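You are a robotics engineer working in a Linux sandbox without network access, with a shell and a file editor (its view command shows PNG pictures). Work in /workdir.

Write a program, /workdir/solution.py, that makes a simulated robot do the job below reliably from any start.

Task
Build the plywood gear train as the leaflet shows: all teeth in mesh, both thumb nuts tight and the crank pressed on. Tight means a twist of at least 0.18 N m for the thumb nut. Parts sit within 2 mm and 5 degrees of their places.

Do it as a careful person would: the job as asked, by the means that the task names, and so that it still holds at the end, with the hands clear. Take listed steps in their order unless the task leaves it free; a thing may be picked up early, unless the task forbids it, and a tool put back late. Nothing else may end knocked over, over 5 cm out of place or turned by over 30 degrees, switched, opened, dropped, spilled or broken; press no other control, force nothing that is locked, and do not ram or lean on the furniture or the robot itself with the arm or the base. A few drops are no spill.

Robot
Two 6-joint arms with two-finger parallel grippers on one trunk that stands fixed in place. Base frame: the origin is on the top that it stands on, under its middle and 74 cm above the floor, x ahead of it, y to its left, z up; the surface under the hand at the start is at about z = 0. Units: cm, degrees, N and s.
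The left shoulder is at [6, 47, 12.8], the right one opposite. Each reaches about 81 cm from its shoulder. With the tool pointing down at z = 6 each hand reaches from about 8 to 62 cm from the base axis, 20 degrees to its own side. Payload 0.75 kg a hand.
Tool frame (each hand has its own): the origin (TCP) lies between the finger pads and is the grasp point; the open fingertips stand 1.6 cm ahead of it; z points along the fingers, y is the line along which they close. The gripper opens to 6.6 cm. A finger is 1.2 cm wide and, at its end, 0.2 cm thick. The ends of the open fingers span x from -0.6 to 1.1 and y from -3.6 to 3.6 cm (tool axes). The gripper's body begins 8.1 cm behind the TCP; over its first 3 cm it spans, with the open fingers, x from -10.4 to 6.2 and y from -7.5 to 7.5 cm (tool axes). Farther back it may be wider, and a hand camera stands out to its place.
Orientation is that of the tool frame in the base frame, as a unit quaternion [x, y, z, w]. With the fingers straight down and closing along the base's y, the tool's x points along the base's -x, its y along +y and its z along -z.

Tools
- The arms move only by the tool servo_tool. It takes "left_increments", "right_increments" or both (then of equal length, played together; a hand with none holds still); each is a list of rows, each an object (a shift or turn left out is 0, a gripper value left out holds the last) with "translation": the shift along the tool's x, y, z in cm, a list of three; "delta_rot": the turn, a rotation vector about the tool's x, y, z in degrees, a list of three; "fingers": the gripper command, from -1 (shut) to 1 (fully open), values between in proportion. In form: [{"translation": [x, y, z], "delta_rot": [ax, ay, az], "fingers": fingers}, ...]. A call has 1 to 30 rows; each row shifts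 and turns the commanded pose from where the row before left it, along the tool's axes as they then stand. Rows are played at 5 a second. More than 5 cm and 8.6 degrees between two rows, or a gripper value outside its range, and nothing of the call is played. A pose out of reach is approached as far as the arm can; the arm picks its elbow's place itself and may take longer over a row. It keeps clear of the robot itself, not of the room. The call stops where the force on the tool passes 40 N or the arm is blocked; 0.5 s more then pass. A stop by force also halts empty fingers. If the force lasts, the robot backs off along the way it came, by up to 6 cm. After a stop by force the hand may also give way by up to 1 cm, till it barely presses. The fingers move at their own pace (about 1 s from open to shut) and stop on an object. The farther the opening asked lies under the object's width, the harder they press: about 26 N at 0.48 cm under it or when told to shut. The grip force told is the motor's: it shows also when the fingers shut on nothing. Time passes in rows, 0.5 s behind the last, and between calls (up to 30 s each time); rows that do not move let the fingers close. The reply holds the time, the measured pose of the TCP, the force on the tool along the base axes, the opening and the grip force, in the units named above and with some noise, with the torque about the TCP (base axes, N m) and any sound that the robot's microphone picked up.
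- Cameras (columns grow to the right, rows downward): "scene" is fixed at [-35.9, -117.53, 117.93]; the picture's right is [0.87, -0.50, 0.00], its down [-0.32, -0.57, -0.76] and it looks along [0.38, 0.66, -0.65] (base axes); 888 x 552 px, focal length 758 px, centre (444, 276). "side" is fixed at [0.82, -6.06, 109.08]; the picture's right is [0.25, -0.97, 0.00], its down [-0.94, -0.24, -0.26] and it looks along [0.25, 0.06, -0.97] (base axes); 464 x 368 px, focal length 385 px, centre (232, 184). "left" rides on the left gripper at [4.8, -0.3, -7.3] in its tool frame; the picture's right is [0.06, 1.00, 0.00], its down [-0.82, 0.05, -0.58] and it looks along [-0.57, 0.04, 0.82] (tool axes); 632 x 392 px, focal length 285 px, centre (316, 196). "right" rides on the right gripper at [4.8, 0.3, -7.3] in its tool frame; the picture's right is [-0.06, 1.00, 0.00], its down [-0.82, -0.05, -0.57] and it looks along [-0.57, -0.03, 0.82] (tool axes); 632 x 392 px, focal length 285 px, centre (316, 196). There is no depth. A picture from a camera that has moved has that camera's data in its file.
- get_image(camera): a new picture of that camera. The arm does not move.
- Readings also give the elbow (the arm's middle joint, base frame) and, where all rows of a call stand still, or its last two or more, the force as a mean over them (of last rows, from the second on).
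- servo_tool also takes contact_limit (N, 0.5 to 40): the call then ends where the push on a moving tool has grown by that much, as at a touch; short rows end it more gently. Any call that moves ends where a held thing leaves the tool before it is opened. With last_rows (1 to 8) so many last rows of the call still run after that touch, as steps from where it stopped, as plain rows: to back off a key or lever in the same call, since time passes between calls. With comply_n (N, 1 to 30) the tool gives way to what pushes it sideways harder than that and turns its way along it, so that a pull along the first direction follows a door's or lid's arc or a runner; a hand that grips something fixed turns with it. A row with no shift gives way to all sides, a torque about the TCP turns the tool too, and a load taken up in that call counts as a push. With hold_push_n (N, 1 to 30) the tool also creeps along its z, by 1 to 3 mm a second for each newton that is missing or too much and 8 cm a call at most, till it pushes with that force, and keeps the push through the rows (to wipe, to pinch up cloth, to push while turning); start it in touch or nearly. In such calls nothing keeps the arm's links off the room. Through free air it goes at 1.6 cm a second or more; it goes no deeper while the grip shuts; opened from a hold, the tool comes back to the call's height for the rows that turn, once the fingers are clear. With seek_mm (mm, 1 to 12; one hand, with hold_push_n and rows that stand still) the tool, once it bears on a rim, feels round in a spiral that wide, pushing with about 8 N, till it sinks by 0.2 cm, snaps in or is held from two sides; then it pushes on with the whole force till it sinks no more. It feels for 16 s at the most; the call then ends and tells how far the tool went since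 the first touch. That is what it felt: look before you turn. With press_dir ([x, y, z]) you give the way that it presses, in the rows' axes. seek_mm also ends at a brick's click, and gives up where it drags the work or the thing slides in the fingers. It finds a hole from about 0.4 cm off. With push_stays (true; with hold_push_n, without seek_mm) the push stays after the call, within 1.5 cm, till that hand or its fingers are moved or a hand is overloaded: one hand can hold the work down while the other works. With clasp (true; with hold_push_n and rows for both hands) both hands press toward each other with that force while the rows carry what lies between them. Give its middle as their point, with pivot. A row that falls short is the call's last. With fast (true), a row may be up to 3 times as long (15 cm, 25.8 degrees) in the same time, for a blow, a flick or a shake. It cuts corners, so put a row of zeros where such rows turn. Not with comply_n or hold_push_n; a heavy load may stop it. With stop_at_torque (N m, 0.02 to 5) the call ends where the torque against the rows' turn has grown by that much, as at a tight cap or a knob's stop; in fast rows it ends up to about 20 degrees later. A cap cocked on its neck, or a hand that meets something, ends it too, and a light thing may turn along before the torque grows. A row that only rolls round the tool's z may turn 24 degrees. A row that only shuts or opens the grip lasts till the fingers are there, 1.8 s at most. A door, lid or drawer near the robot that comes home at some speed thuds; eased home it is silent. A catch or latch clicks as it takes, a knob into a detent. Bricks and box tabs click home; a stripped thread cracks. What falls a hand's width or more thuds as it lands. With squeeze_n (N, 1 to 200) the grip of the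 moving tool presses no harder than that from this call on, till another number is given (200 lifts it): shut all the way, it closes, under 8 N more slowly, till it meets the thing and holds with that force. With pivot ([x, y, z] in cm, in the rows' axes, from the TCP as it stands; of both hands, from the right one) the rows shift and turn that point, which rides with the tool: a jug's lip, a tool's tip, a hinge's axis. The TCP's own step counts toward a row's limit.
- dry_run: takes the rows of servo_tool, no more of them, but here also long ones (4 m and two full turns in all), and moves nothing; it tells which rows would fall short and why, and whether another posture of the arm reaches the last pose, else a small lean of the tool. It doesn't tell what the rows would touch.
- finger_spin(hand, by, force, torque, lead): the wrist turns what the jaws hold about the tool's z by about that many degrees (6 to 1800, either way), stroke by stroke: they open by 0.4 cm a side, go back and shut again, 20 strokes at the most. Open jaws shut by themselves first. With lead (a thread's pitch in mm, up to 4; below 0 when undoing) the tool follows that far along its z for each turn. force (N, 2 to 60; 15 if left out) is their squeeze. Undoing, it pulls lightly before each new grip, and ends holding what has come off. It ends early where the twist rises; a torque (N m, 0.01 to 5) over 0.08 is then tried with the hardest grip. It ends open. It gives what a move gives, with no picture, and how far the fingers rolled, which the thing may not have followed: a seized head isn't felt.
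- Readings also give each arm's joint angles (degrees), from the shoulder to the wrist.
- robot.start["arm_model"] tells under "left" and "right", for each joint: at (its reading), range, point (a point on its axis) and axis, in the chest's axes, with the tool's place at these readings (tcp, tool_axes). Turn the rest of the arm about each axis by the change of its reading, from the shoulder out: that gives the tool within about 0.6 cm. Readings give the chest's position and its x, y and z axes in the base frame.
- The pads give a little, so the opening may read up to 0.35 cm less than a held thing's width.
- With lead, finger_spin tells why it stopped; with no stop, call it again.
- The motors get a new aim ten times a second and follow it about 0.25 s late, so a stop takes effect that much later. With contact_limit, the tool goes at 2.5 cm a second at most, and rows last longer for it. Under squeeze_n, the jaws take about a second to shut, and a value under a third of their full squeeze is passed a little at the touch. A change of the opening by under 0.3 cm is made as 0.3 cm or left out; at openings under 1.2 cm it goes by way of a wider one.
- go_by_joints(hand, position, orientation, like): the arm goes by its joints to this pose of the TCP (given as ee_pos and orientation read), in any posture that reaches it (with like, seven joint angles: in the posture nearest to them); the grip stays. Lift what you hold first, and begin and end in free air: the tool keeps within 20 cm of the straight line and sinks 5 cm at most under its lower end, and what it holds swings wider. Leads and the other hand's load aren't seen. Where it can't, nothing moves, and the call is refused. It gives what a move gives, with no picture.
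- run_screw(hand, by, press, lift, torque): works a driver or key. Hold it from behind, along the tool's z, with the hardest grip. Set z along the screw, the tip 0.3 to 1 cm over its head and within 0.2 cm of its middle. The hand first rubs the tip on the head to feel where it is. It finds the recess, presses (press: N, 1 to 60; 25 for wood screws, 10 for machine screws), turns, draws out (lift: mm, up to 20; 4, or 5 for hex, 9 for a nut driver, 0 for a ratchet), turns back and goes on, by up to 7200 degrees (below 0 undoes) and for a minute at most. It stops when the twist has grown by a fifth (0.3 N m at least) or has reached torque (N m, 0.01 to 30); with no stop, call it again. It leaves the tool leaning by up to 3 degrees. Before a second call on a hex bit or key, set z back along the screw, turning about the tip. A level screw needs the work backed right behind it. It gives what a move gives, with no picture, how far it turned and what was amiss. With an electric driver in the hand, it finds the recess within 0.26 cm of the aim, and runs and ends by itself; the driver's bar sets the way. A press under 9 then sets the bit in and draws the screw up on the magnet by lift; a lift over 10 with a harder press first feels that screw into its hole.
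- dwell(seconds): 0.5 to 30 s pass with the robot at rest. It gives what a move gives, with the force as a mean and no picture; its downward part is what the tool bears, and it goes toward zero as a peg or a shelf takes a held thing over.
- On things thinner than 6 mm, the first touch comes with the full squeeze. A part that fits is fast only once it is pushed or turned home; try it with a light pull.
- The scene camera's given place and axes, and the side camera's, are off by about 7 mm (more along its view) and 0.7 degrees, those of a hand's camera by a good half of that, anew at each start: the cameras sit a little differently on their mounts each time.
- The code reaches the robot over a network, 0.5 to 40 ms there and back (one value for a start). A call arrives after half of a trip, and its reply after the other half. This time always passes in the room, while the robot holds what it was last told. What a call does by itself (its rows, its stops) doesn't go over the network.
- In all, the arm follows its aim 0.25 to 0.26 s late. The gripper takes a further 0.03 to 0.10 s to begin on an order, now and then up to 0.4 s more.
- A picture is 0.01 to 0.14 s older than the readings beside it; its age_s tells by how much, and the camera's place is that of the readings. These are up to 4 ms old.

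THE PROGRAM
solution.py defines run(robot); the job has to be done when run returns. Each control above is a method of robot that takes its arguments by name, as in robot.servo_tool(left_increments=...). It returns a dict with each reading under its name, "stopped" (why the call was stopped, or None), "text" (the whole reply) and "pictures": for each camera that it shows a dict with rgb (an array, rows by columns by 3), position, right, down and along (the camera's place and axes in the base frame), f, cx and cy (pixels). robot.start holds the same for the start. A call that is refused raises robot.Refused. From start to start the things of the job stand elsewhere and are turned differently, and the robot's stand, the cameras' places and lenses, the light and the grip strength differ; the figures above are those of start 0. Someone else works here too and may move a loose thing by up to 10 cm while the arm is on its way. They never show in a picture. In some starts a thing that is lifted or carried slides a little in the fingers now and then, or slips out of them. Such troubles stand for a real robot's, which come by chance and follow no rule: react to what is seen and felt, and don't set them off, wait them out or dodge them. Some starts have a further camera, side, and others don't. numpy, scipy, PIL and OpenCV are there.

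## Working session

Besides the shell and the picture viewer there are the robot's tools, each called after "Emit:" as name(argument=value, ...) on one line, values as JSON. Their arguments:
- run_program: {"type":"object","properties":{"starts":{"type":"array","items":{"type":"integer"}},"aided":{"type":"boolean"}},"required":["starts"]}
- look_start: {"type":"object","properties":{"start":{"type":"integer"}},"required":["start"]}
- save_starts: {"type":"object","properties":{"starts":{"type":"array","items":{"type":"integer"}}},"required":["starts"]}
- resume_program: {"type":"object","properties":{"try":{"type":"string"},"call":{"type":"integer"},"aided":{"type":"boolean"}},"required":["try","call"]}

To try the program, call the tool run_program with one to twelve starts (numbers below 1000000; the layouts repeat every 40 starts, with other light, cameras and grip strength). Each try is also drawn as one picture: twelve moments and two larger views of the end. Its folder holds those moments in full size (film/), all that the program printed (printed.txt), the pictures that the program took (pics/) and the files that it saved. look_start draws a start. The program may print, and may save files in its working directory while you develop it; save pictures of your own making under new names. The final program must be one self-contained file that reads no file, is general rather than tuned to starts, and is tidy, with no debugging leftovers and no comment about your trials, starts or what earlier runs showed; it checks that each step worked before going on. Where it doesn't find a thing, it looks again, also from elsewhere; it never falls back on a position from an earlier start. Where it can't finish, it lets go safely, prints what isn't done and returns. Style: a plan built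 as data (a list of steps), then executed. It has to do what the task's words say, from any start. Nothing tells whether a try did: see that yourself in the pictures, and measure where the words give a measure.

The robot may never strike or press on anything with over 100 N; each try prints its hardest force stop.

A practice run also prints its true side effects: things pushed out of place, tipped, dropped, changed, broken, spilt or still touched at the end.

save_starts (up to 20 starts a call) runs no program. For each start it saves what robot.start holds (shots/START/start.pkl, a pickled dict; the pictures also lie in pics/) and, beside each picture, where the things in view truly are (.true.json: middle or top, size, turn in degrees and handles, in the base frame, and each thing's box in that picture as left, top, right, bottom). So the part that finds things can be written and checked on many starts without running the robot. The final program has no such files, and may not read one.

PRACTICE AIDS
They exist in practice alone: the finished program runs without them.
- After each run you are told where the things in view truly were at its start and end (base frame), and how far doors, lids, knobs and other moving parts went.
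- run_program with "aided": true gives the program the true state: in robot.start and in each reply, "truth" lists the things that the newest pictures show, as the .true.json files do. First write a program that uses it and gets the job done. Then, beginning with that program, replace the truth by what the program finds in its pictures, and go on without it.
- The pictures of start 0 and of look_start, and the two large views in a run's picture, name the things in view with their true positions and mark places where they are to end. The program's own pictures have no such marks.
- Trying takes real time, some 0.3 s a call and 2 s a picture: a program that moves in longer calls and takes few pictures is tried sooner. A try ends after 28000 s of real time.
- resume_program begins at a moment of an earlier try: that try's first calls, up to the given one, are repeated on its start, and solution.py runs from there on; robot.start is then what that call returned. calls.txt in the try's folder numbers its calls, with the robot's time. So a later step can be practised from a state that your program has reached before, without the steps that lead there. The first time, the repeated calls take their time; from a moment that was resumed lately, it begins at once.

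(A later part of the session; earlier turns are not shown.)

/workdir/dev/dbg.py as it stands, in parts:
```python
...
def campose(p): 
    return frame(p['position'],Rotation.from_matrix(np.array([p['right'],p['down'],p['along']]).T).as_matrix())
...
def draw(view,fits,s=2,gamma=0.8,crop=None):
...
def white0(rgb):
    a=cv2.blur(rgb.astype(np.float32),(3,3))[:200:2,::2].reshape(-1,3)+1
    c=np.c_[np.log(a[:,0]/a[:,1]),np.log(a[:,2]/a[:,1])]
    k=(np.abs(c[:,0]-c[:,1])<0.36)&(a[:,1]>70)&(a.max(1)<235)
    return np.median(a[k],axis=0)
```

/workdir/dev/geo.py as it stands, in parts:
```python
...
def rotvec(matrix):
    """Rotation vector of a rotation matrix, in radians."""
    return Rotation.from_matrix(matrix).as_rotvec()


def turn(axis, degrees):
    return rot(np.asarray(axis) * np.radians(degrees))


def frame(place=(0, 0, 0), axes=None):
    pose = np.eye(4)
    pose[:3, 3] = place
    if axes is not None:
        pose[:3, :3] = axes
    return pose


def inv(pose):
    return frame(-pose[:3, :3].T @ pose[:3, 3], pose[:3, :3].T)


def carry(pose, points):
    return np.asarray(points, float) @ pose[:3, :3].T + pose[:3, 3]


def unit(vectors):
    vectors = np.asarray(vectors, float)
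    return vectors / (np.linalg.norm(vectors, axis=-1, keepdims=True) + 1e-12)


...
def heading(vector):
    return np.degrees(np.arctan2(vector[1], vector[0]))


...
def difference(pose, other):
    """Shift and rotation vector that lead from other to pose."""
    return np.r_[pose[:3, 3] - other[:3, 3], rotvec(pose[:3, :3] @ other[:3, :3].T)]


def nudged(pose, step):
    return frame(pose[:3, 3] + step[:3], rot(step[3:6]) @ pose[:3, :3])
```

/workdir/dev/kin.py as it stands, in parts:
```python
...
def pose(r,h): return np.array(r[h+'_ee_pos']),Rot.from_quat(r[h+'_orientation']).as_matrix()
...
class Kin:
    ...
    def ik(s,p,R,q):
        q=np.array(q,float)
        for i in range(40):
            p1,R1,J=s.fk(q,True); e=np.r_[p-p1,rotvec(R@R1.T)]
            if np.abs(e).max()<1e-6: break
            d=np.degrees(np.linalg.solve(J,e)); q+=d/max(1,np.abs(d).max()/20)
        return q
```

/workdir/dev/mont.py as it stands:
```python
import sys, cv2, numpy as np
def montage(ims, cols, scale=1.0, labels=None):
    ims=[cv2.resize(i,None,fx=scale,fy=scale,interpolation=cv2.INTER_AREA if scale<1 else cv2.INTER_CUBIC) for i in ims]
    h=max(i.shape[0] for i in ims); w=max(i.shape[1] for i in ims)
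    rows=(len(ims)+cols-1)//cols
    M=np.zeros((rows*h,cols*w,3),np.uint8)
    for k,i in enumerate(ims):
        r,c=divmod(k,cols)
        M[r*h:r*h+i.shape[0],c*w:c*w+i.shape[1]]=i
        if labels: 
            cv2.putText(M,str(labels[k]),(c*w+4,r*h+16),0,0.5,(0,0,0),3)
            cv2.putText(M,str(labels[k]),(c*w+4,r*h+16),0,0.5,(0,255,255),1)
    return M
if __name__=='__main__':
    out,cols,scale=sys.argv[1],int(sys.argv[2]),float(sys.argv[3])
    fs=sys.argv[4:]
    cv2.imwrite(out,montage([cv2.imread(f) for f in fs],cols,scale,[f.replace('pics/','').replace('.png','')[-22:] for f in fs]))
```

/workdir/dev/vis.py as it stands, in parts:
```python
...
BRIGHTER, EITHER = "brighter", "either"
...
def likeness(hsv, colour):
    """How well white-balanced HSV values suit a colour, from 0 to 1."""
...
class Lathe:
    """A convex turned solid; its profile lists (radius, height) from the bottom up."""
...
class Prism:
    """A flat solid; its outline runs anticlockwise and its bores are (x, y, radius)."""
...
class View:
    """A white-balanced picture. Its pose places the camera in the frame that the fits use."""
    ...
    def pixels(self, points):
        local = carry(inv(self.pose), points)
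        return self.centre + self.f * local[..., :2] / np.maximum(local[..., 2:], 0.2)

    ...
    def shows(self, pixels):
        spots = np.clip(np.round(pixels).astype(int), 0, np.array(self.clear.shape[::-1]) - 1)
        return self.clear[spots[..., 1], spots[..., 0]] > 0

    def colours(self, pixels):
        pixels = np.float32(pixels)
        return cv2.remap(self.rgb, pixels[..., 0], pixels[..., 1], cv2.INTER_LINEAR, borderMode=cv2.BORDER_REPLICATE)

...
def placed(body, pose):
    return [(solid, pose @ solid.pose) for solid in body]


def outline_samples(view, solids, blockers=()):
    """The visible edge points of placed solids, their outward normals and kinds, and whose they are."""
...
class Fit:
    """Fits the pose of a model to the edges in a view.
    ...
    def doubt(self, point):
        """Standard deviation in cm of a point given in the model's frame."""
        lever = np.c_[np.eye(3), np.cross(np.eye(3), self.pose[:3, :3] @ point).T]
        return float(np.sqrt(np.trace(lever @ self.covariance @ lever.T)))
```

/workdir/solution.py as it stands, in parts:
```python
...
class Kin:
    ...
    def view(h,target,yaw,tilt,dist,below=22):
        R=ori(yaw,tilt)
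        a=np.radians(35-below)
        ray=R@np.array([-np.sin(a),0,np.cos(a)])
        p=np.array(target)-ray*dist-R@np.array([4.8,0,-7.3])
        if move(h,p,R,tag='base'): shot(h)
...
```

View /workdir/tmp/m.png

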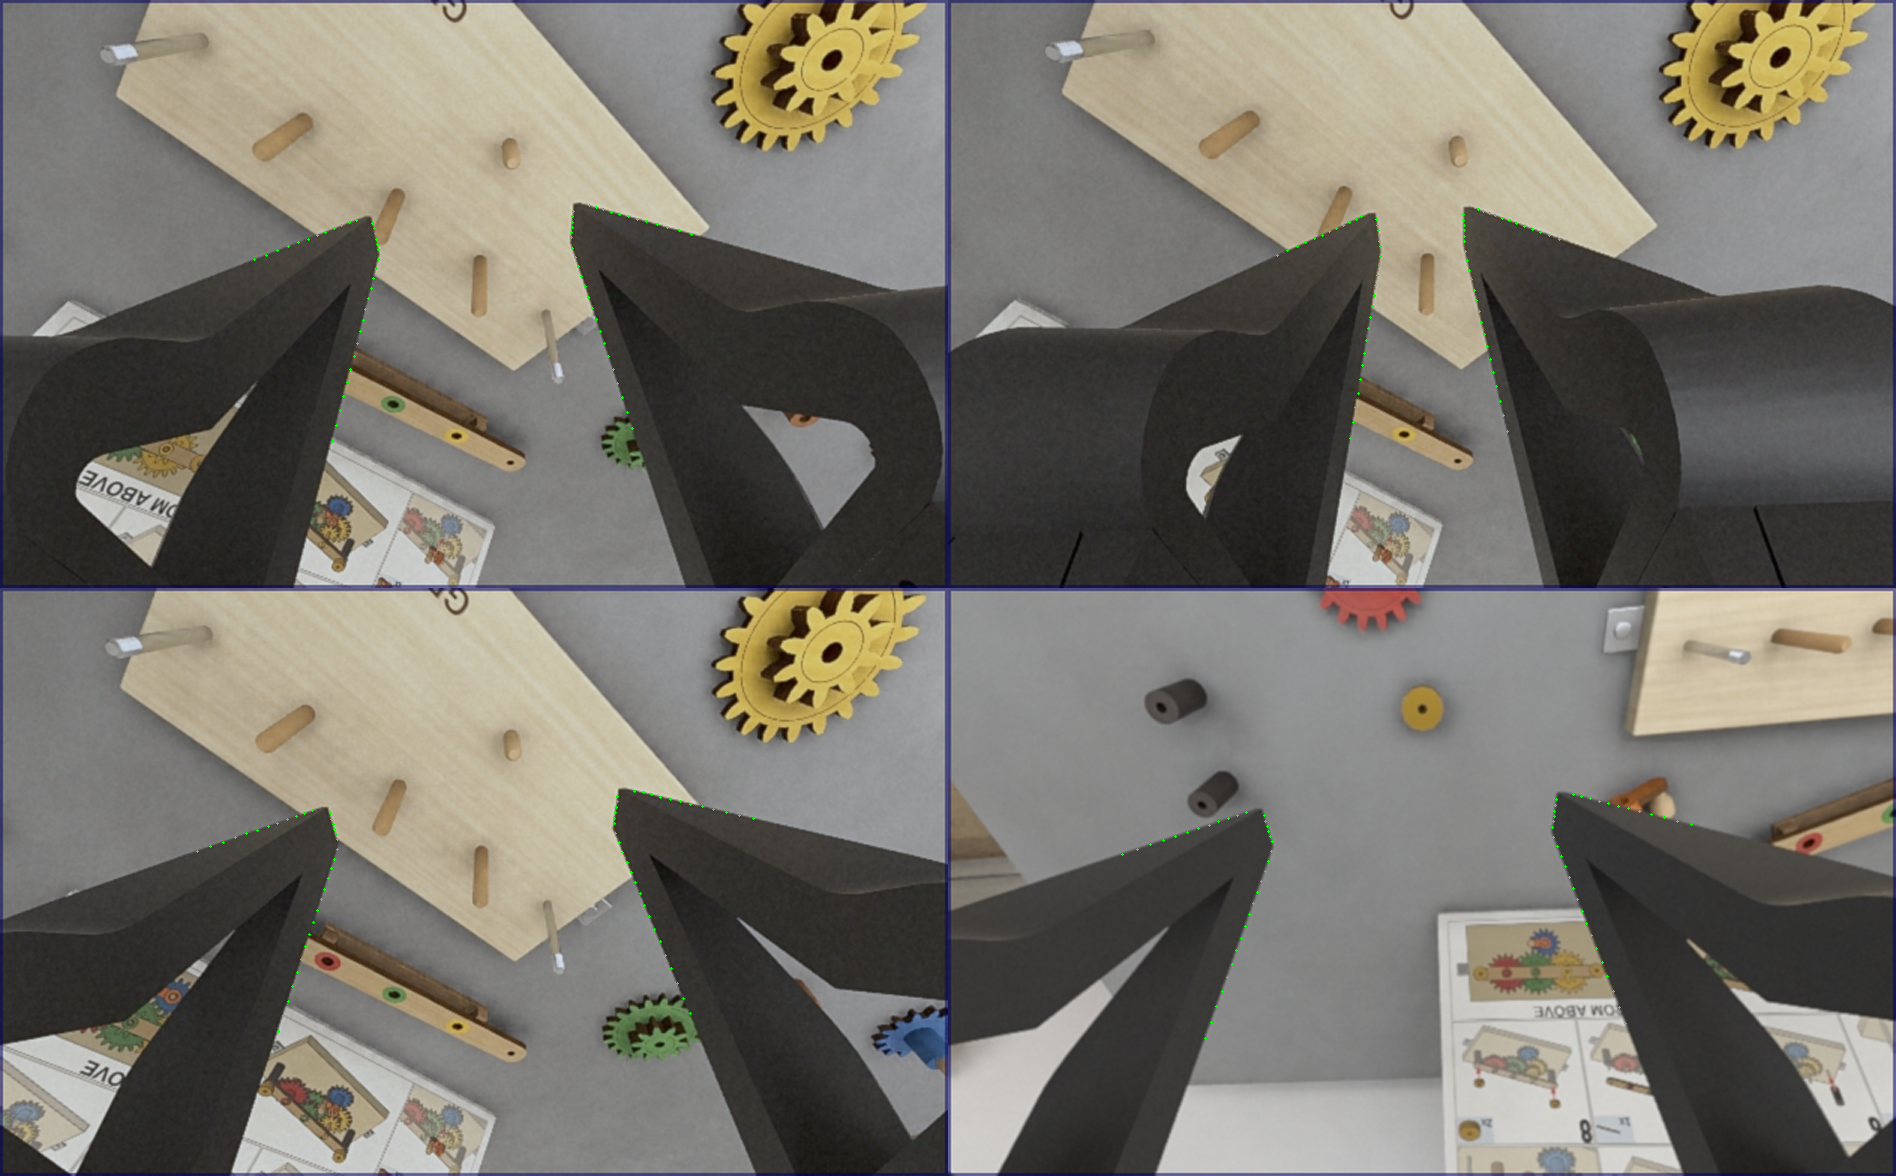

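```bash
cd /workdir/dev; cat > mod.py <<'E'
from vis import *

def rod(radius, low, high, colour, **more):
    return Lathe([(radius, low), (radius, high)], colour, **more)

PG=dict(x1=5.02,x0=-10.17,y1=14.0,y0=-12.8,th=1.8,rd=0.15,yy=6.0,yr=-5.6,bx=-5.88,by=2.56,sl=11.8,sr=-10.6,ha=5.1,hb=2.66,hs=5.8,ra=0.4,rt=0.25,ch=0.3,rs=0.3,gx=0.0)
def plate_body(g):
    peg=lambda x,y,h: Lathe([(g['ra'],0),(g['ra'],h-g['ch']),(g['rt'],h)],'wood',pose=frame((x,y,0)))
    stud=lambda y: Lathe([(g['rs'],0),(g['rs'],g['hs'])],EITHER,pose=frame((0,y,0)))
    board=Prism([(g['x0'],g['y0']),(g['x1'],g['y0']),(g['x1'],g['y1']),(g['x0'],g['y1'])],(-g['th'],0),'plate',None,rounding=g['rd'],spacing=0.3)
    return [board,peg(0,g['yy'],g['ha']),peg(0,0,g['ha']),peg(0,g['yr'],g['ha']),peg(g['bx'],g['by'],g['hb']),stud(g['sl']),stud(g['sr'])]

FINGER_HULLS = (
    [(0.77, 0, 1.62), (0.77, 0.22, 1.62), (-0.2, 0, 1.62), (2.0, 2.7, -4.3), (-2.6, 0.65, -5), (-2, 6, -4.3), (2.0, 0.5, -4.3)],
    [(2.9, 0.5, -4.6), (2.9, 3.2, -4.6), (-2.6, 0.65, -5), (-2, 9, -5)],
)
def mask_fingers(view,tool,width):
    for side in (1,-1):
        for hull in FINGER_HULLS:
            pts=(np.array(hull)+(0,width/2,0))*(1,side,1)
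            px=cv2.convexHull(np.round(view.pixels(carry(tool,pts))).astype(np.int32))
            cv2.fillConvexPoly(view.clear,px,0); cv2.polylines(view.clear,[px],True,0,2)
E
cat > cal.py <<'E'
from dbg import *
from mod import *
from scipy.spatial import cKDTree
g,M,groups,NOM=pickle.load(open('fing.pkl','rb'))
def mount(s,h):
    m=M[groups[(s,h)]]; return nudged(NOM[h],np.r_[m[:3],np.radians(m[3:])])
def mkview(s,h,e,white=None):
    tool=campose(e['pic'])@inv(NOM[h])
    v=View(e['pic'],white0(e['pic']['rgb']) if white is None else white,tool@mount(s,h)); mask_fingers(v,tool,e['reading'][h+'_width']); v.tool=tool
    return v
def find_plate(views):
    best=(-1e9,)
    for yaw in range(-30,31,3):
        gx,gy=np.meshgrid(np.arange(0,60,.5),np.arange(-40,40,.5),indexing='ij')
        P=np.stack([gx,gy,np.full_like(gx,1.8)],-1)@turn(Z,yaw).T
        S=0
        for v in views:
            px=v.pixels(P); S=S+(likeness(cv2.cvtColor(v.colours(px),cv2.COLOR_RGB2HSV),'plate')-.4)*v.shows(px)
        B=cv2.boxFilter(np.float32(S),-1,(53,31),normalize=False,borderType=cv2.BORDER_CONSTANT)
        i=np.unravel_index(B.argmax(),B.shape)
        best=max(best,(B[i],yaw,tuple(P[i])))
    R=turn(Z,best[1]); return frame(np.array(best[2])-R@[-2.5,.6,0],R)
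def calibrate(items,make,G,free,its=3):
    # items: (view,fit); model = [(make(G),eye,False)]
    for it in range(its):
        n=len(free); H=np.zeros((n,n)); b=np.zeros(n); R=[]
        bodies=[make(G)]+[make({**G,k:G[k]+2e-3}) for k in free]
        for item in items:
            v,f=item[:2]; prior=item[2] if len(item)>2 else np.full(6,1e-6)
            f=item[1]=Fit(v,[(bodies[0],np.eye(4),False)],f.pose,np.array([1,1,1,5,5,5.]),reaches=(3,))
            px,ac=f.debug[:2]; k=f.hits; m=(px+ac*f.misses[:,None])[k]; kinds=f.debug[3][k]
            def res(body,pose):
                P,N,K,O=outline_samples(v,placed(body,pose)); p=v.pixels(P); a=unit((N@v.pose[:3,:3])[:,:2])
                d,j=cKDTree(np.c_[p,a*8,K*50]).query(np.c_[px[k],ac[k]*8,kinds*50])
                return np.where(d<1.0,np.sum((m-p[j])*a[j],1),np.nan)
            r=res(bodies[0],f.pose)
            J=np.array([(res(B,f.pose)-r)/2e-3 for B in bodies[1:]]+[(res(bodies[0],nudged(f.pose,e*1e-4))-r)/1e-4 for e in np.eye(6)]).T
            ok=np.isfinite(J).all(1)&(np.abs(J[:,:n]).max(1)<200); J=J[ok]; r=r[ok]; W=1/(1+(r/.4)**2); A=J.T*W@J; c=-J.T*W@r
            Q=A[:n,n:]@np.linalg.inv(A[n:,n:]+np.diag(prior)); H+=A[:n,:n]-Q@A[n:,:n]; b+=c[:n]-Q@c[n:]; R+=list(r)
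        C=np.linalg.inv(H+np.eye(n)*3); d=C@b
        for k,x in zip(free,d): G[k]+=x
        print('med',round(np.median(np.abs(R)),3),{k:round(float(G[k]),3) for k in free})
    print('sd',{k:round(float(x),3) for k,x in zip(free,np.sqrt(np.diag(C)))})
if __name__=='__main__':
    import time
    ims=[];items=[];out={}
    body=plate_body(PG)
    for s in (0,2,8):
        D=pickle.load(open(f'/workdir/runs/006_start{s}/log.pkl','rb'))
        for h in('right','left'):
            E=[e for e in D['log'] if 'pic' in e and e['hand']==h]
            W=np.median([white0(e['pic']['rgb']) for e in E],0)
            V=[mkview(s,h,e,W) for e in E]
            P=find_plate(V[:6]); print(s,h,P[:3,3],heading(P[:,0]))
            for e,v in zip(E,V):
                t=time.time()
                f=Fit(v,[(body,np.eye(4),False)],P,np.array([2,2,1,3,3,5.]),reaches=(30,16,8,3))
                if e['tag']=='base' and f.support>.6: items.append([v,f])
                if e['tag']=='base' and s==0: ims.append(draw(v,[f],1)); print(round(f.support,2),f.count,f.pose[:3,3],np.degrees(rotvec(f.pose[:3,:3])),round(f.doubt(np.array([0,0,5.])),3),round(time.time()-t,2))
    cv2.imwrite('../tmp/m.png',montage(ims[::3],3))
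    print(len(items))
    calibrate(items,plate_body,PG,[k for k in PG if k not in('th','yy','gx')])
E
python3 cal.py
```

```text
0 right [34.5 -5.1  1.8] 0.0
0.96 437 [34.51 -5.3   1.69] [-0.01  0.58 -1.52] 0.033 0.09
0.9 576 [34.65 -5.42  1.58] [ 0.04  0.26 -0.71] 0.023 0.09
0.94 541 [34.58 -5.46  1.68] [ 0.24  0.35 -0.71] 0.027 0.09
0.96 425 [34.57 -5.45  1.8 ] [ 0.13  0.55 -0.78] 0.04 0.08
0.98 360 [34.57 -5.44  1.87] [ 0.7   0.25 -0.58] 0.035 0.08
0.94 417 [34.66 -5.45  1.88] [ 1.02  0.57 -2.01] 0.036 0.08
0.94 489 [34.69 -5.76  1.55] [ 0.37  0.33 -1.92] 0.025 0.08
0.94 476 [34.71 -5.81  1.53] [ 0.79 -0.01 -1.6 ] 0.027 0.12
0.88 577 [34.49 -6.05  1.3 ] [-0.49  0.71 -2.31] 0.024 0.14
0.94 452 [34.47 -5.81  1.29] [-0.35  0.84 -1.84] 0.033 0.11
0.87 534 [34.59 -5.77  1.57] [ 0.41  0.83 -1.76] 0.023 0.1
0.95 523 [34.59 -5.16  1.83] [ 0.63 -0.06 -0.59] 0.037 0.08
0.93 455 [34.72 -5.44  1.2 ] [ 0.43  0.21 -1.38] 0.024 0.08
0 left [34.5 -5.6  1.8] 0.0
0.93 406 [34.86 -5.57  1.97] [-0.6   0.55  0.58] 0.034 0.08
0.92 522 [34.82 -5.45  1.73] [-0.44 -0.03 -0.07] 0.029 0.09
0.87 649 [34.74 -5.5   2.03] [-0.56  0.49  0.03] 0.024 0.1
0.79 535 [34.76 -5.53  2.12] [-0.22  0.79  0.16] 0.028 0.09
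0.85 332 [34.68 -5.53  2.2 ] [-0.42  0.19  0.18] 0.031 0.08
0.86 551 [34.9  -5.51  2.09] [-0.88  0.6   1.11] 0.03 0.08
0.94 572 [35.17 -5.48  1.79] [-0.74 -0.    0.79] 0.033 0.08
0.93 573 [35.24 -5.52  1.86] [-1.18 -0.25  0.46] 0.036 0.12
0.97 477 [35.09 -5.07  1.72] [-0.41  0.54  1.2 ] 0.032 0.09
0.89 522 [34.85 -5.17  1.8 ] [-0.51  0.36  0.28] 0.025 0.12
0.92 335 [34.94 -5.18  1.81] [-0.48  0.47  0.67] 0.028 0.07
0.94 597 [34.87 -5.7   1.97] [-1.16 -0.14 -0.17] 0.044 0.08
0.84 522 [35.06 -5.6   1.55] [-0.63  0.28  0.58] 0.023 0.09
2 right [34.89 -2.93  1.8 ] -3.0000000000000004
2 left [35.56 -0.24  1.8 ] 3.0000000000000004
8 right [30.53  9.31  1.8 ] -3.0000000000000004
8 left [29.5  9.4  1.8] 0.0
78
med 0.198 {'x1': 5.121, 'x0': -10.198, 'y1': 13.987, 'y0': -12.927, 'rd': 0.17, 'yr': -5.597, 'bx': -5.886, 'by': 2.587, 'sl': 11.741, 'sr': -10.663, 'ha': 5.093, 'hb': 2.642, 'hs': 5.748, 'ra': 0.399, 'rt': 0.216, 'ch': 0.314, 'rs': 0.29}
med 0.121 {'x1': 5.155, 'x0': -10.207, 'y1': 13.984, 'y0': -12.969, 'rd': 0.189, 'yr': -5.599, 'bx': -5.887, 'by': 2.597, 'sl': 11.709, 'sr': -10.685, 'ha': 5.088, 'hb': 2.626, 'hs': 5.719, 'ra': 0.399, 'rt': 0.202, 'ch': 0.319, 'rs': 0.288}
med 0.087 {'x1': 5.166, 'x0': -10.207, 'y1': 13.985, 'y0': -12.979, 'rd': 0.191, 'yr': -5.6, 'bx': -5.887, 'by': 2.6, 'sl': 11.701, 'sr': -10.691, 'ha': 5.092, 'hb': 2.623, 'hs': 5.71, 'ra': 0.399, 'rt': 0.198, 'ch': 0.323, 'rs': 0.287}
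sd {'x1': 0.007, 'x0': 0.006, 'y1': 0.008, 'y0': 0.01, 'rd': 0.014, 'yr': 0.004, 'bx': 0.003, 'by': 0.003, 'sl': 0.004, 'sr': 0.006, 'ha': 0.014, 'hb': 0.017, 'hs': 0.007, 'ra': 0.001, 'rt': 0.012, 'ch': 0.015, 'rs': 0.001}
```

View /workdir/tmp/m.png

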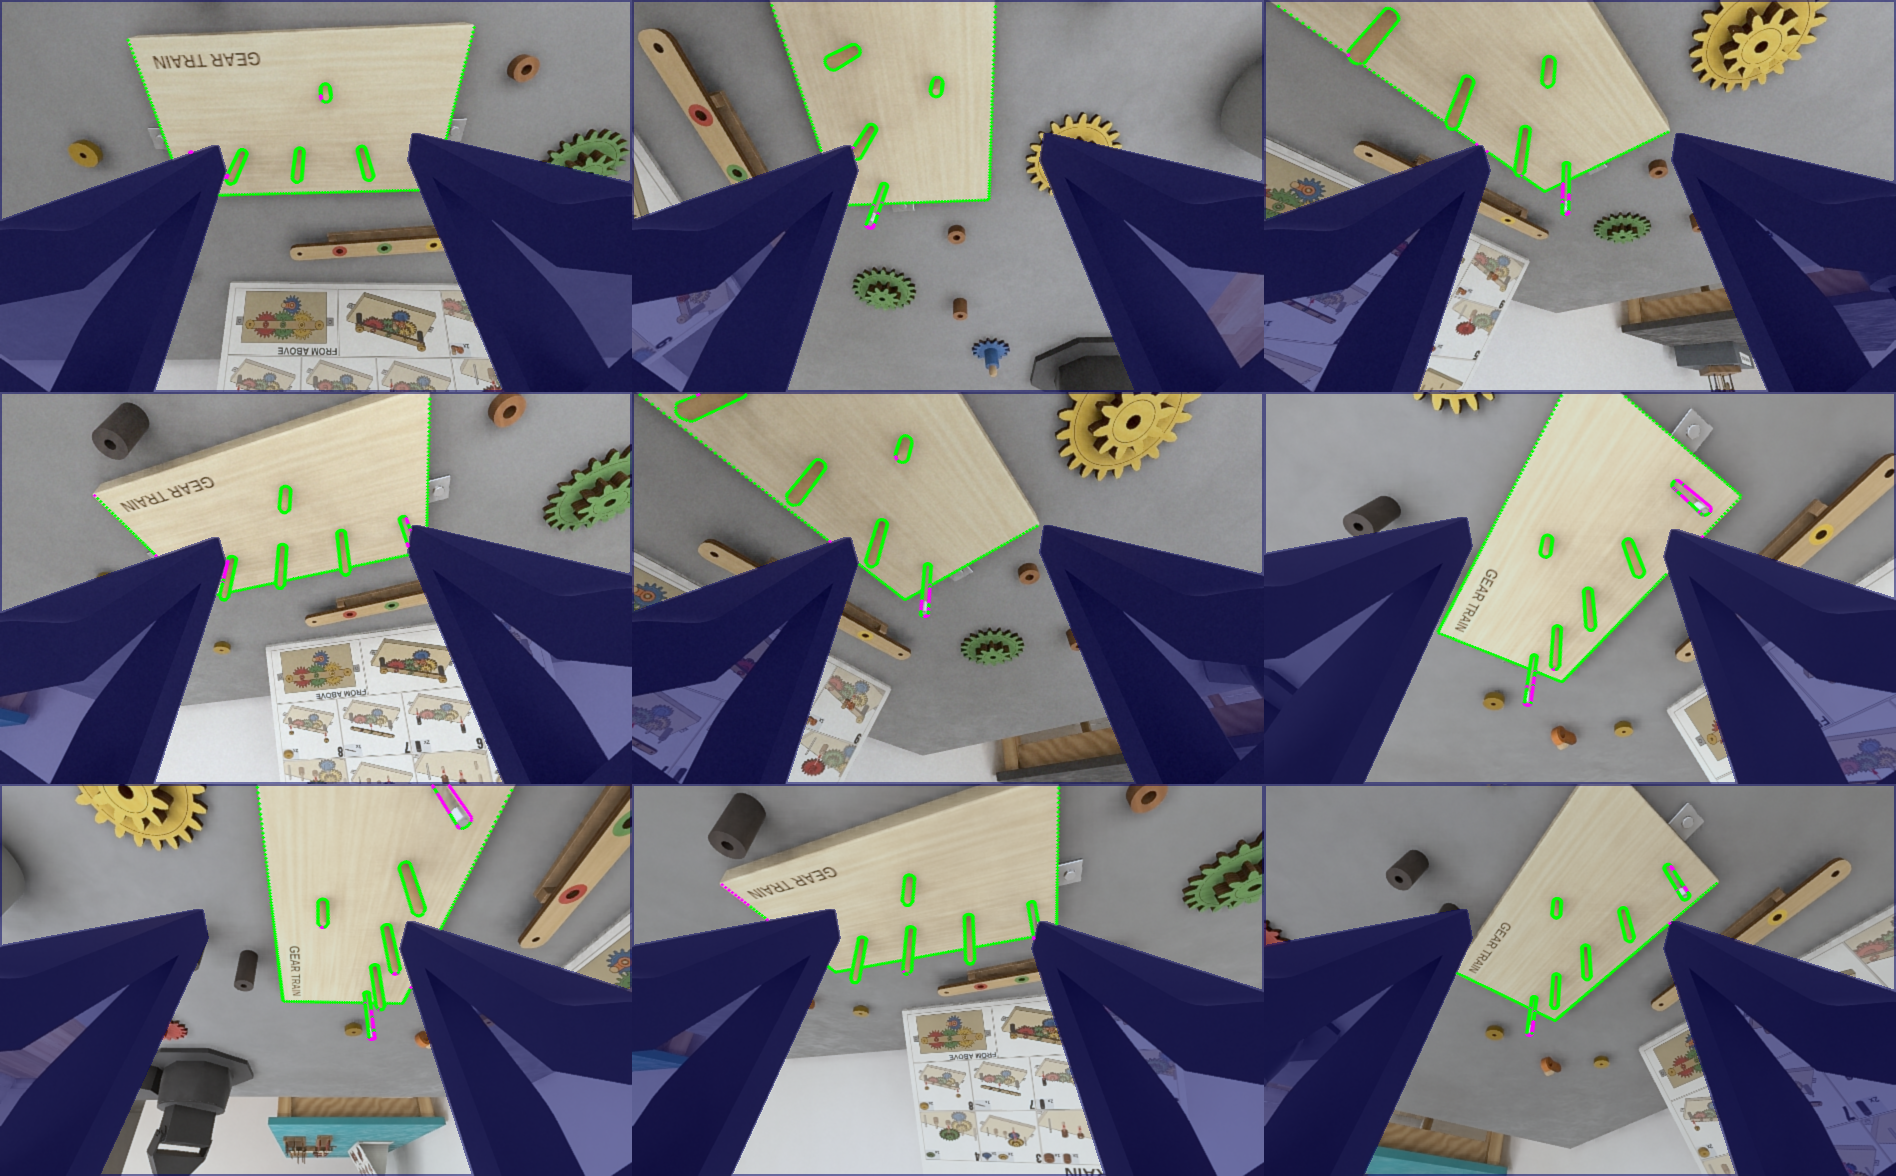

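```bash
cd /workdir/dev; sed -i 's/^PG=.*/PG=dict(x1=5.19,x0=-10.2,y1=14.0,y0=-13.0,th=1.8,rd=0.2,yy=6.0,yr=-5.6,bx=-5.889,by=2.6,sl=11.7,sr=-10.7,ha=5.1,hb=2.6,hs=5.7,ra=0.4,rt=0.2,ch=0.32,rs=0.29,gx=0.0)/' mod.py
cat > c1.py <<'E'
from cal import *
import kin
body=plate_body(PG); out={}
for s in (0,2,8):
    D=pickle.load(open(f'/workdir/runs/006_start{s}/log.pkl','rb'))
    for h in('right','left'):
        L=[e for e in D['log'] if e['hand']==h]; E=[e for e in L if 'pic' in e]
        W=np.median([white0(e['pic']['rgb']) for e in E],0)
        P=find_plate([mkview(s,h,e,W) for e in E[:6]]); K=kin.Kin(D['start'],h); rows=[]
        for e in L:
            q=np.array(e['reading'][h+'_joint angles'])[kin.J6]; row=dict(tag=e['tag'],q=K.ik(*kin.pose(e['reading'],h),q),qc=K.ik(*e['cmd'],q))
            if 'pic' in e:
                v=mkview(s,h,e,W); f=Fit(v,[(body,np.eye(4),False)],P,np.array([2,2,1,3,3,5.]),reaches=(30,16,8,3))
                if f.support>.7: row.update(tool=v.tool,plate=f.pose,cov=f.covariance,q=K.ik(v.tool[:3,3],v.tool[:3,:3],q))
            rows.append(row)
        out[s,h]=(K,rows)
pickle.dump(out,open('c1.pkl','wb'))
E
python3 c1.py
cat > c2.py <<'E'
from dbg import *
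import kin
from scipy.optimize import least_squares
out=pickle.load(open('c1.pkl','rb'))
for s in (0,2,8):
    Ps=[r['plate'] for h in('right','left') for r in out[s,h][1] if 'plate' in r]
    P=frame(np.r_[np.mean([p[:2,3] for p in Ps],0),1.8],turn(Z,np.mean([heading(p[:,0]) for p in Ps])))
    print(s,P[:3,3],heading(P[:,0]))
    for h in('right','left'):
        K,rows=out[s,h]; prev=None; A=[]
        for r in rows:
            if 'plate' in r:
                T=P@inv(r['plate'])@r['tool']; dq=K.ik(T[:3,3],T[:3,:3],r['q'])-r['q']; d=difference(T,r['tool']); A.append(np.r_[d[:3],np.degrees(d[3:])])
                if s==2 and h=='right' or s==0 and h=='left': print(r['tag'][:4],r['q'].round(1),'moved',(r['q']-prev).round(1),'dq',dq,'d',A[-1])
            prev=r['q']
        print(s,h,np.mean(A,0),np.std(A,0))
E
python3 c2.py
```

```text
0 [34.78 -5.49  1.8 ] -0.2092552455126845
0 right [-0.17  0.1   0.08 -0.68 -1.16  0.87] [0.04 0.09 0.09 0.2  0.15 0.37]
base [64.6 26.9 57.8 -0.2 95.5 64.4] moved [  9.2  22.5 -32.1  -0.1  10.1  38.8] dq [ 0.56 -0.89  1.78 -0.98 -1.2  -0.56] d [-0.22  0.15 -0.17  0.14 -1.01 -1.06]
base [64.5 27.2 62.1 -0.5 91.2 34.7] moved [ -0.1   0.2   4.3  -0.2  -4.4 -29.7] dq [ 0.65 -0.3   0.56 -0.97 -0.52  0.31] d [-0.21 -0.07 -0.03  0.18 -1.   -0.34]
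base [64.1 27.1 62.5 -0.4 91.   4.3] moved [ -0.4  -0.    0.4   0.   -0.2 -30.4] dq [ 0.65 -0.32  0.95 -1.02 -0.83  0.43] d [-0.2  -0.03 -0.22  0.26 -1.01 -0.23]
base [ 63.7  27.1  62.4  -0.4  91.3 -26. ] moved [ -0.5   0.   -0.    0.    0.3 -30.3] dq [ 0.65 -0.3   0.88 -1.08 -0.69  0.28] d [-0.19 -0.   -0.2   0.37 -1.03 -0.38]
base [ 61.8  22.1  70.6  -0.5  87.9 -57.8] moved [ -1.8  -5.1   8.1  -0.1  -3.4 -31.8] dq [ 0.6  -0.06  0.47 -1.12 -0.5   0.32] d [-0.09 -0.04 -0.19  0.45 -1.04 -0.35]
base [ 57.7  11.1  91.1  11.4  62.  -37. ] moved [ -4.1 -11.   20.5  12.  -26.   20.8] dq [ 0.69 -0.03  0.12 -1.43  0.04 -0.25] d [-0.18  0.03 -0.13  0.84 -1.2  -1.25]
base [68.   8.7 94.6 -5.5 57.6 14.9] moved [ 10.3  -2.4   3.5 -16.9  -4.4  51.9] dq [ 0.52 -0.21  0.71 -0.73 -0.61 -0.56] d [-0.24  0.02 -0.18  0.27 -0.84 -1.27]
base [ 73.7  -1.7 113.3 -18.4  37.   30.6] moved [  5.7 -10.4  18.7 -13.  -20.5  15.7] dq [ 0.47  0.28 -0.24 -0.35  0.47 -0.59] d [-0.23 -0.09 -0.11  0.77 -0.5  -0.95]
base [ 80.2  13.4  89.7 -24.3  66.1  68. ] moved [  6.5  15.1 -23.6  -5.9  29.1  37.4] dq [ 0.7  -0.26  0.95 -1.09 -0.97 -0.34] d [-0.3  -0.08 -0.15  0.11 -1.04 -1.65]
base [ 76.2  32.5  55.3 -15.4  92.7  89.9] moved [ -4.   19.1 -34.3   8.9  26.6  21.9] dq [ 0.78 -0.34  1.16 -1.1  -1.1  -0.  ] d [-0.29 -0.13 -0.19  0.02 -1.14 -1.05]
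base [62.2 23.  72.7 -0.7 84.8 92.2] moved [-14.1  -9.5  17.4  14.8  -7.8   2.3] dq [ 1.01  0.02  0.24 -1.44 -0.62  0.04] d [-0.23 -0.27 -0.13  0.33 -1.44 -1.13]
base [67.1 14.7 73.1 -2.7 83.9 12.9] moved [  5.   -8.3   0.4  -2.1  -0.9 -79.3] dq [ 0.71 -0.02  0.63 -1.04 -0.41  0.41] d [-0.22 -0.03 -0.3   0.53 -0.85 -0.3 ]
base [66.6 21.7 76.1 -2.6 71.9 12.2] moved [ -0.5   7.    3.    0.1 -12.1  -0.8] dq [ 0.72 -0.72  0.8  -1.05 -0.15 -0.05] d [-0.37  0.15  0.19  0.34 -0.99 -0.92]
step [63.9 22.1 78.2 -3.5 70.  20.2] moved [ 0.1  0.1  0.2 -0.1  0.1  1.2] dq [ 0.61 -0.27  0.81 -1.03 -0.71 -0.07] d [-0.22 -0.   -0.17  0.29 -0.99 -0.92]
step [64.1 22.7 78.  -2.8 71.2 20.8] moved [ 0.2  0.4 -0.3  0.3  0.5  0.6] dq [ 0.6  -0.37  0.95 -1.05 -0.81 -0.1 ] d [-0.21  0.04 -0.16  0.25 -1.03 -0.94]
step [64.6 23.1 77.6 -1.9 71.7 21.7] moved [ 0.2  0.1 -0.2  0.7  0.4  0.6] dq [ 0.57 -0.25  0.84 -1.09 -0.79 -0.07] d [-0.16  0.02 -0.2   0.28 -1.06 -0.88]
step [64.6 23.1 77.6 -2.4 70.7 21.4] moved [ 0.   0.1 -0.1 -0.2 -0.9 -0.3] dq [ 0.67 -0.31  0.91 -1.07 -0.72 -0.01] d [-0.27  0.03 -0.19  0.34 -1.   -0.92]
step [64.4 23.1 77.6 -3.2 70.6 20.4] moved [-0.2 -0.   0.  -0.2 -0.1 -0.7] dq [ 0.69 -0.29  0.89 -1.04 -0.76  0.01] d [-0.28 -0.01 -0.19  0.28 -0.99 -0.92]
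step [63.9 23.  78.6 -3.7 69.6 19.5] moved [-0.3 -0.1  0.4  0.  -0.5 -0.8] dq [ 0.66 -0.24  0.83 -1.07 -0.75 -0.02] d [-0.25 -0.02 -0.2   0.31 -1.   -0.95]
step [63.5 22.1 79.5 -4.8 68.6 18.8] moved [-0.3 -0.3  0.3 -0.3 -0.5 -0.6] dq [ 0.64 -0.17  0.66 -0.99 -0.49  0.05] d [-0.26 -0.01 -0.17  0.41 -0.86 -0.84]
step [63.  22.  79.7 -5.3 68.  17.8] moved [-0.5 -0.1  0.2 -0.  -0.4 -0.9] dq [ 0.68 -0.26  0.84 -1.05 -0.73 -0.03] d [-0.28 -0.03 -0.18  0.33 -0.97 -1.  ]
step [63.  21.8 79.9 -4.8 68.6 18.5] moved [ 0.1 -0.1  0.   0.6  0.5  0.4] dq [ 0.62 -0.27  0.82 -1.1  -0.77 -0.05] d [-0.21 -0.02 -0.15  0.28 -1.06 -0.97]
step [63.3 21.9 79.6 -4.1 69.4 19.2] moved [ 0.1 -0.  -0.2  0.5  0.5  0.5] dq [ 0.62 -0.34  1.03 -1.07 -0.92 -0.11] d [-0.23  0.02 -0.21  0.26 -1.04 -1.02]
step [63.7 21.9 79.  -3.5 69.9 20. ] moved [ 0.2  0.1 -0.1  0.2  0.1  0.3] dq [ 0.61 -0.27  0.84 -1.05 -0.72 -0.07] d [-0.21  0.01 -0.18  0.31 -1.   -0.93]
step [64.1 22.9 78.  -2.8 71.1 20.9] moved [ 0.3  0.5 -0.6  0.3  0.7  0.9] dq [ 0.59 -0.31  0.87 -1.05 -0.78 -0.12] d [-0.2   0.02 -0.17  0.25 -1.03 -0.96]
fing [61.8 24.3 69.  -0.3 87.  17. ] moved [ 0.   0.1 -0.2  0.2  0.2  0.1] dq [ 0.66 -0.29  0.75 -1.01 -0.62 -0.03] d [-0.21 -0.02 -0.15  0.33 -0.97 -0.76]
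fing [61.8 24.3 69.  -0.3 86.5 17. ] moved [-0.   0.  -0.   0.  -0.4 -0. ] dq [ 0.66 -0.3   0.8  -0.98 -0.66  0.  ] d [-0.22 -0.02 -0.16  0.32 -0.94 -0.73]
fing [61.8 24.3 69.  -0.3 86.6 17. ] moved [-0. -0.  0. -0.  0. -0.] dq [ 0.68 -0.33  0.88 -1.03 -0.75  0.01] d [-0.23 -0.02 -0.18  0.3  -1.   -0.75]
fing [61.8 24.3 69.  -0.4 86.8 17. ] moved [ 0.   0.  -0.  -0.   0.2  0. ] dq [ 0.69  0.07  0.13 -1.06 -0.09  0.01] d [-0.19 -0.09 -0.12  0.59 -0.88 -0.74]
fing [61.8 24.3 69.  -0.5 86.7 17. ] moved [ 0.  -0.  -0.  -0.1 -0.   0. ] dq [ 0.65 -0.33  0.85 -1.03 -0.73 -0.05] d [-0.2  -0.01 -0.16  0.3  -1.   -0.78]
0 left [-0.23 -0.02 -0.16  0.34 -1.   -0.86] [0.05 0.07 0.08 0.17 0.14 0.3 ]
2 [35.3  -1.26  1.8 ] 0.6037864322206364
base [64.6 25.8 59.2  0.1 95.2 64. ] moved [  9.5  20.  -29.    0.    9.1  38.6] dq [ 0.68 -3.28  5.21 -0.76 -5.47 -2.85] d [-0.33  0.02  0.04  2.84 -2.26  3.51]
base [64.1 26.3 62.1 -0.  91.2 34.1] moved [ -0.5   0.5   2.8  -0.1  -3.9 -29.9] dq [ 0.7  -2.96  4.46 -0.63 -5.06 -2.01] d [-0.35  0.14  0.2   2.9  -2.17  2.73]
base [63.8 26.2 62.2 -0.1 91.2  3.9] moved [ -0.3  -0.    0.2  -0.   -0.1 -30.2] dq [ 0.6  -2.65  4.14 -0.54 -4.8  -2.13] d [-0.28  0.16  0.1   2.71 -2.    2.74]
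base [ 63.5  26.3  62.3  -0.2  91.2 -26.4] moved [ -0.3   0.    0.1  -0.1   0.  -30.3] dq [ 0.6  -2.79  4.46 -0.62 -5.04 -2.17] d [-0.27  0.11  0.05  2.71 -2.1   2.8 ]
base [ 61.5  21.9  70.5  -0.2  88.3 -58.3] moved [ -2.   -4.4   8.1   0.   -2.8 -31.9] dq [ 0.54 -2.27  3.46 -0.68 -4.39 -2.3 ] d [-0.15  0.14  0.04  2.46 -2.13  2.91]
base [ 57.4  11.1  90.6  11.8  62.6 -37.5] moved [ -4.1 -10.8  20.1  12.  -25.8  20.8] dq [ 0.37 -1.87  2.46 -0.6  -3.34 -3.45] d [-0.06 -0.09  0.3   1.83 -3.24  3.08]
base [67.9  8.1 94.9 -5.3 57.9 14.7] moved [ 10.5  -3.    4.3 -17.1  -4.6  52.3] dq [ 0.38 -2.24  2.98  0.09 -4.16 -3.7 ] d [-0.41  0.06  0.41  2.48 -2.21  4.18]
base [ 73.8  -1.8 113.4 -18.5  36.8  30.4] moved [  5.9  -9.9  18.5 -13.2 -21.1  15.7] dq [ 0.82 -2.03  2.41 -0.02 -3.73 -2.9 ] d [-0.95  0.13  0.56  2.21 -1.87  4.27]
base [ 80.3  13.3  89.9 -24.4  65.9  67.8] moved [  6.5  15.1 -23.5  -5.9  29.1  37.4] dq [ 1.09 -2.32  3.3  -0.99 -4.39 -1.7 ] d [-0.86  0.23  0.31  2.18 -1.29  4.65]
base [ 76.2  31.9  56.2 -15.3  92.1  89.8] moved [ -4.2  18.6 -33.7   9.1  26.2  22. ] dq [ 1.22 -3.46  5.95 -1.17 -6.06 -1.89] d [-0.67  0.18  0.07  2.46 -1.86  4.69]
base [61.9 22.2 73.8 -0.1 84.6 91.8] moved [-14.3  -9.7  17.6  15.2  -7.5   2.1] dq [ 0.75 -2.48  3.84 -0.93 -4.97 -2.32] d [-0.23  0.19  0.03  2.73 -2.52  3.23]
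base [67.  14.7 72.9 -2.5 84.  12.6] moved [  5.1  -7.5  -0.9  -2.4  -0.6 -79.2] dq [ 0.66 -2.31  3.35 -0.63 -4.27 -1.98] d [-0.29  0.14  0.18  2.51 -2.11  2.79]
base [66.1 21.2 76.1 -2.3 72.2 11.7] moved [ -0.9   6.5   3.2   0.2 -11.8  -0.9] dq [ 0.65 -2.71  3.6  -0.49 -4.23 -2.56] d [-0.45  0.03  0.53  2.55 -2.21  3.41]
step [63.8 22.2 78.3 -3.2 70.5 19.5] moved [0.  0.5 0.1 0.3 0.3 0.6] dq [ 0.57 -2.54  3.86 -0.52 -4.9  -2.65] d [-0.35  0.12  0.28  2.65 -2.35  3.56]
step [64.2 22.5 78.3 -2.7 71.1 20.7] moved [ 0.4  0.4 -0.3  0.3  0.6  0.9] dq [ 0.59 -2.53  3.94 -0.64 -4.98 -2.6 ] d [-0.32  0.1   0.23  2.66 -2.41  3.54]
step [64.5 23.1 77.5 -1.8 71.8 21.3] moved [ 0.1  0.7 -0.8  0.6  0.7  0.4] dq [ 0.65 -2.53  3.91 -0.61 -4.91 -2.55] d [-0.37  0.12  0.23  2.69 -2.34  3.46]
step [64.5 23.2 77.4 -2.1 71.5 20.9] moved [ 0.   0.1 -0.2 -0.3  0.1 -0.2] dq [ 0.69 -2.54  4.01 -0.61 -5.02 -2.43] d [-0.41  0.13  0.2   2.7  -2.34  3.41]
step [64.2 23.2 77.6 -2.8 70.6 20.4] moved [-0.2  0.2 -0.  -0.3 -0.2 -0.1] dq [ 0.68 -2.58  4.   -0.64 -4.96 -2.5 ] d [-0.41  0.11  0.26  2.64 -2.39  3.52]
step [63.7 22.9 78.2 -3.6 69.9 19.3] moved [-0.2 -0.2  0.1 -0.3 -0.3 -0.2] dq [ 0.59 -2.44  3.73 -0.39 -4.76 -2.43] d [-0.4   0.16  0.28  2.64 -2.15  3.36]
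step [63.4 22.6 78.7 -4.5 69.  18.7] moved [-0.  -0.1  0.1 -0.6 -0.2  0.1] dq [ 0.59 -2.43  3.7  -0.53 -4.74 -2.56] d [-0.37  0.15  0.3   2.5  -2.29  3.59]
step [63.1 22.2 79.3 -5.3 68.4 18.1] moved [-0.1  0.1 -0.1 -0.4  0.2 -0.1] dq [ 0.63 -2.45  3.77 -0.62 -4.86 -2.46] d [-0.38  0.17  0.28  2.49 -2.38  3.63]
step [63.1 22.1 79.4 -4.9 68.5 18.1] moved [ 0.1  0.  -0.1  0.4  0.1  0.2] dq [ 0.61 -2.37  3.67 -0.6  -4.81 -2.49] d [-0.36  0.19  0.27  2.49 -2.37  3.6 ]
step [63.6 22.1 79.3 -4.1 69.5 19.2] moved [ 0.3  0.1 -0.1  0.5  0.6  0.6] dq [ 0.59 -2.44  3.73 -0.75 -4.78 -2.56] d [-0.3   0.12  0.28  2.45 -2.47  3.63]
step [63.9 22.3 78.6 -3.4 70.5 19.8] moved [ 0.3  0.2 -0.6  0.4  0.6  0.6] dq [ 0.63 -2.49  3.85 -0.61 -4.92 -2.53] d [-0.36  0.14  0.25  2.64 -2.38  3.54]
step [64.2 22.8 78.  -2.5 71.1 20.5] moved [ 0.1  0.7 -0.8  0.6  0.8  0. ] dq [ 0.66 -2.55  3.95 -0.68 -5.02 -2.51] d [-0.36  0.13  0.24  2.7  -2.45  3.51]
fing [61.6 24.4 68.6 -0.4 87.1 16.5] moved [ 0.   0.1 -0.3  0.1  0.4 -0.4] dq [ 0.57 -2.65  4.09 -0.59 -4.89 -2.57] d [-0.25  0.11  0.08  2.7  -2.19  3.23]
fing [61.6 24.4 68.5 -0.4 87.1 16.5] moved [-0.   0.  -0.1  0.   0.  -0. ] dq [ 0.56 -2.64  4.05 -0.56 -4.84 -2.55] d [-0.25  0.11  0.09  2.7  -2.15  3.19]
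fing [61.6 24.4 68.5 -0.4 87.1 16.5] moved [-0. -0.  0.  0. -0.  0.] dq [ 0.56 -2.62  4.03 -0.57 -4.83 -2.56] d [-0.24  0.12  0.09  2.69 -2.16  3.21]
fing [61.6 24.4 68.5 -0.4 87.  16.5] moved [-0.  0. -0.  0. -0. -0.] dq [ 0.58 -2.65  4.1  -0.61 -4.89 -2.56] d [-0.25  0.12  0.08  2.68 -2.21  3.24]
fing [61.6 24.4 68.6 -0.4 86.9 16.5] moved [-0.  -0.   0.   0.  -0.1 -0. ] dq [ 0.56 -2.62  4.03 -0.58 -4.86 -2.56] d [-0.24  0.13  0.1   2.71 -2.2   3.21]
2 right [-0.36  0.12  0.21  2.58 -2.24  3.45] [0.18 0.06 0.14 0.21 0.3  0.48]
2 left [ 0.15 -0.78  0.08  0.04 -0.14 -3.5 ] [0.03 0.06 0.05 0.45 0.47 0.25]
8 [29.92 10.1   1.8 ] -0.02185677070976616
8 right [ 0.07  0.23 -0.05 -1.26 -0.31  2.67] [0.04 0.04 0.06 0.25 0.31 0.19]
8 left [-0.46  0.03  0.04  0.08 -2.9  -2.67] [0.11 0.09 0.09 0.14 0.14 0.32]
```

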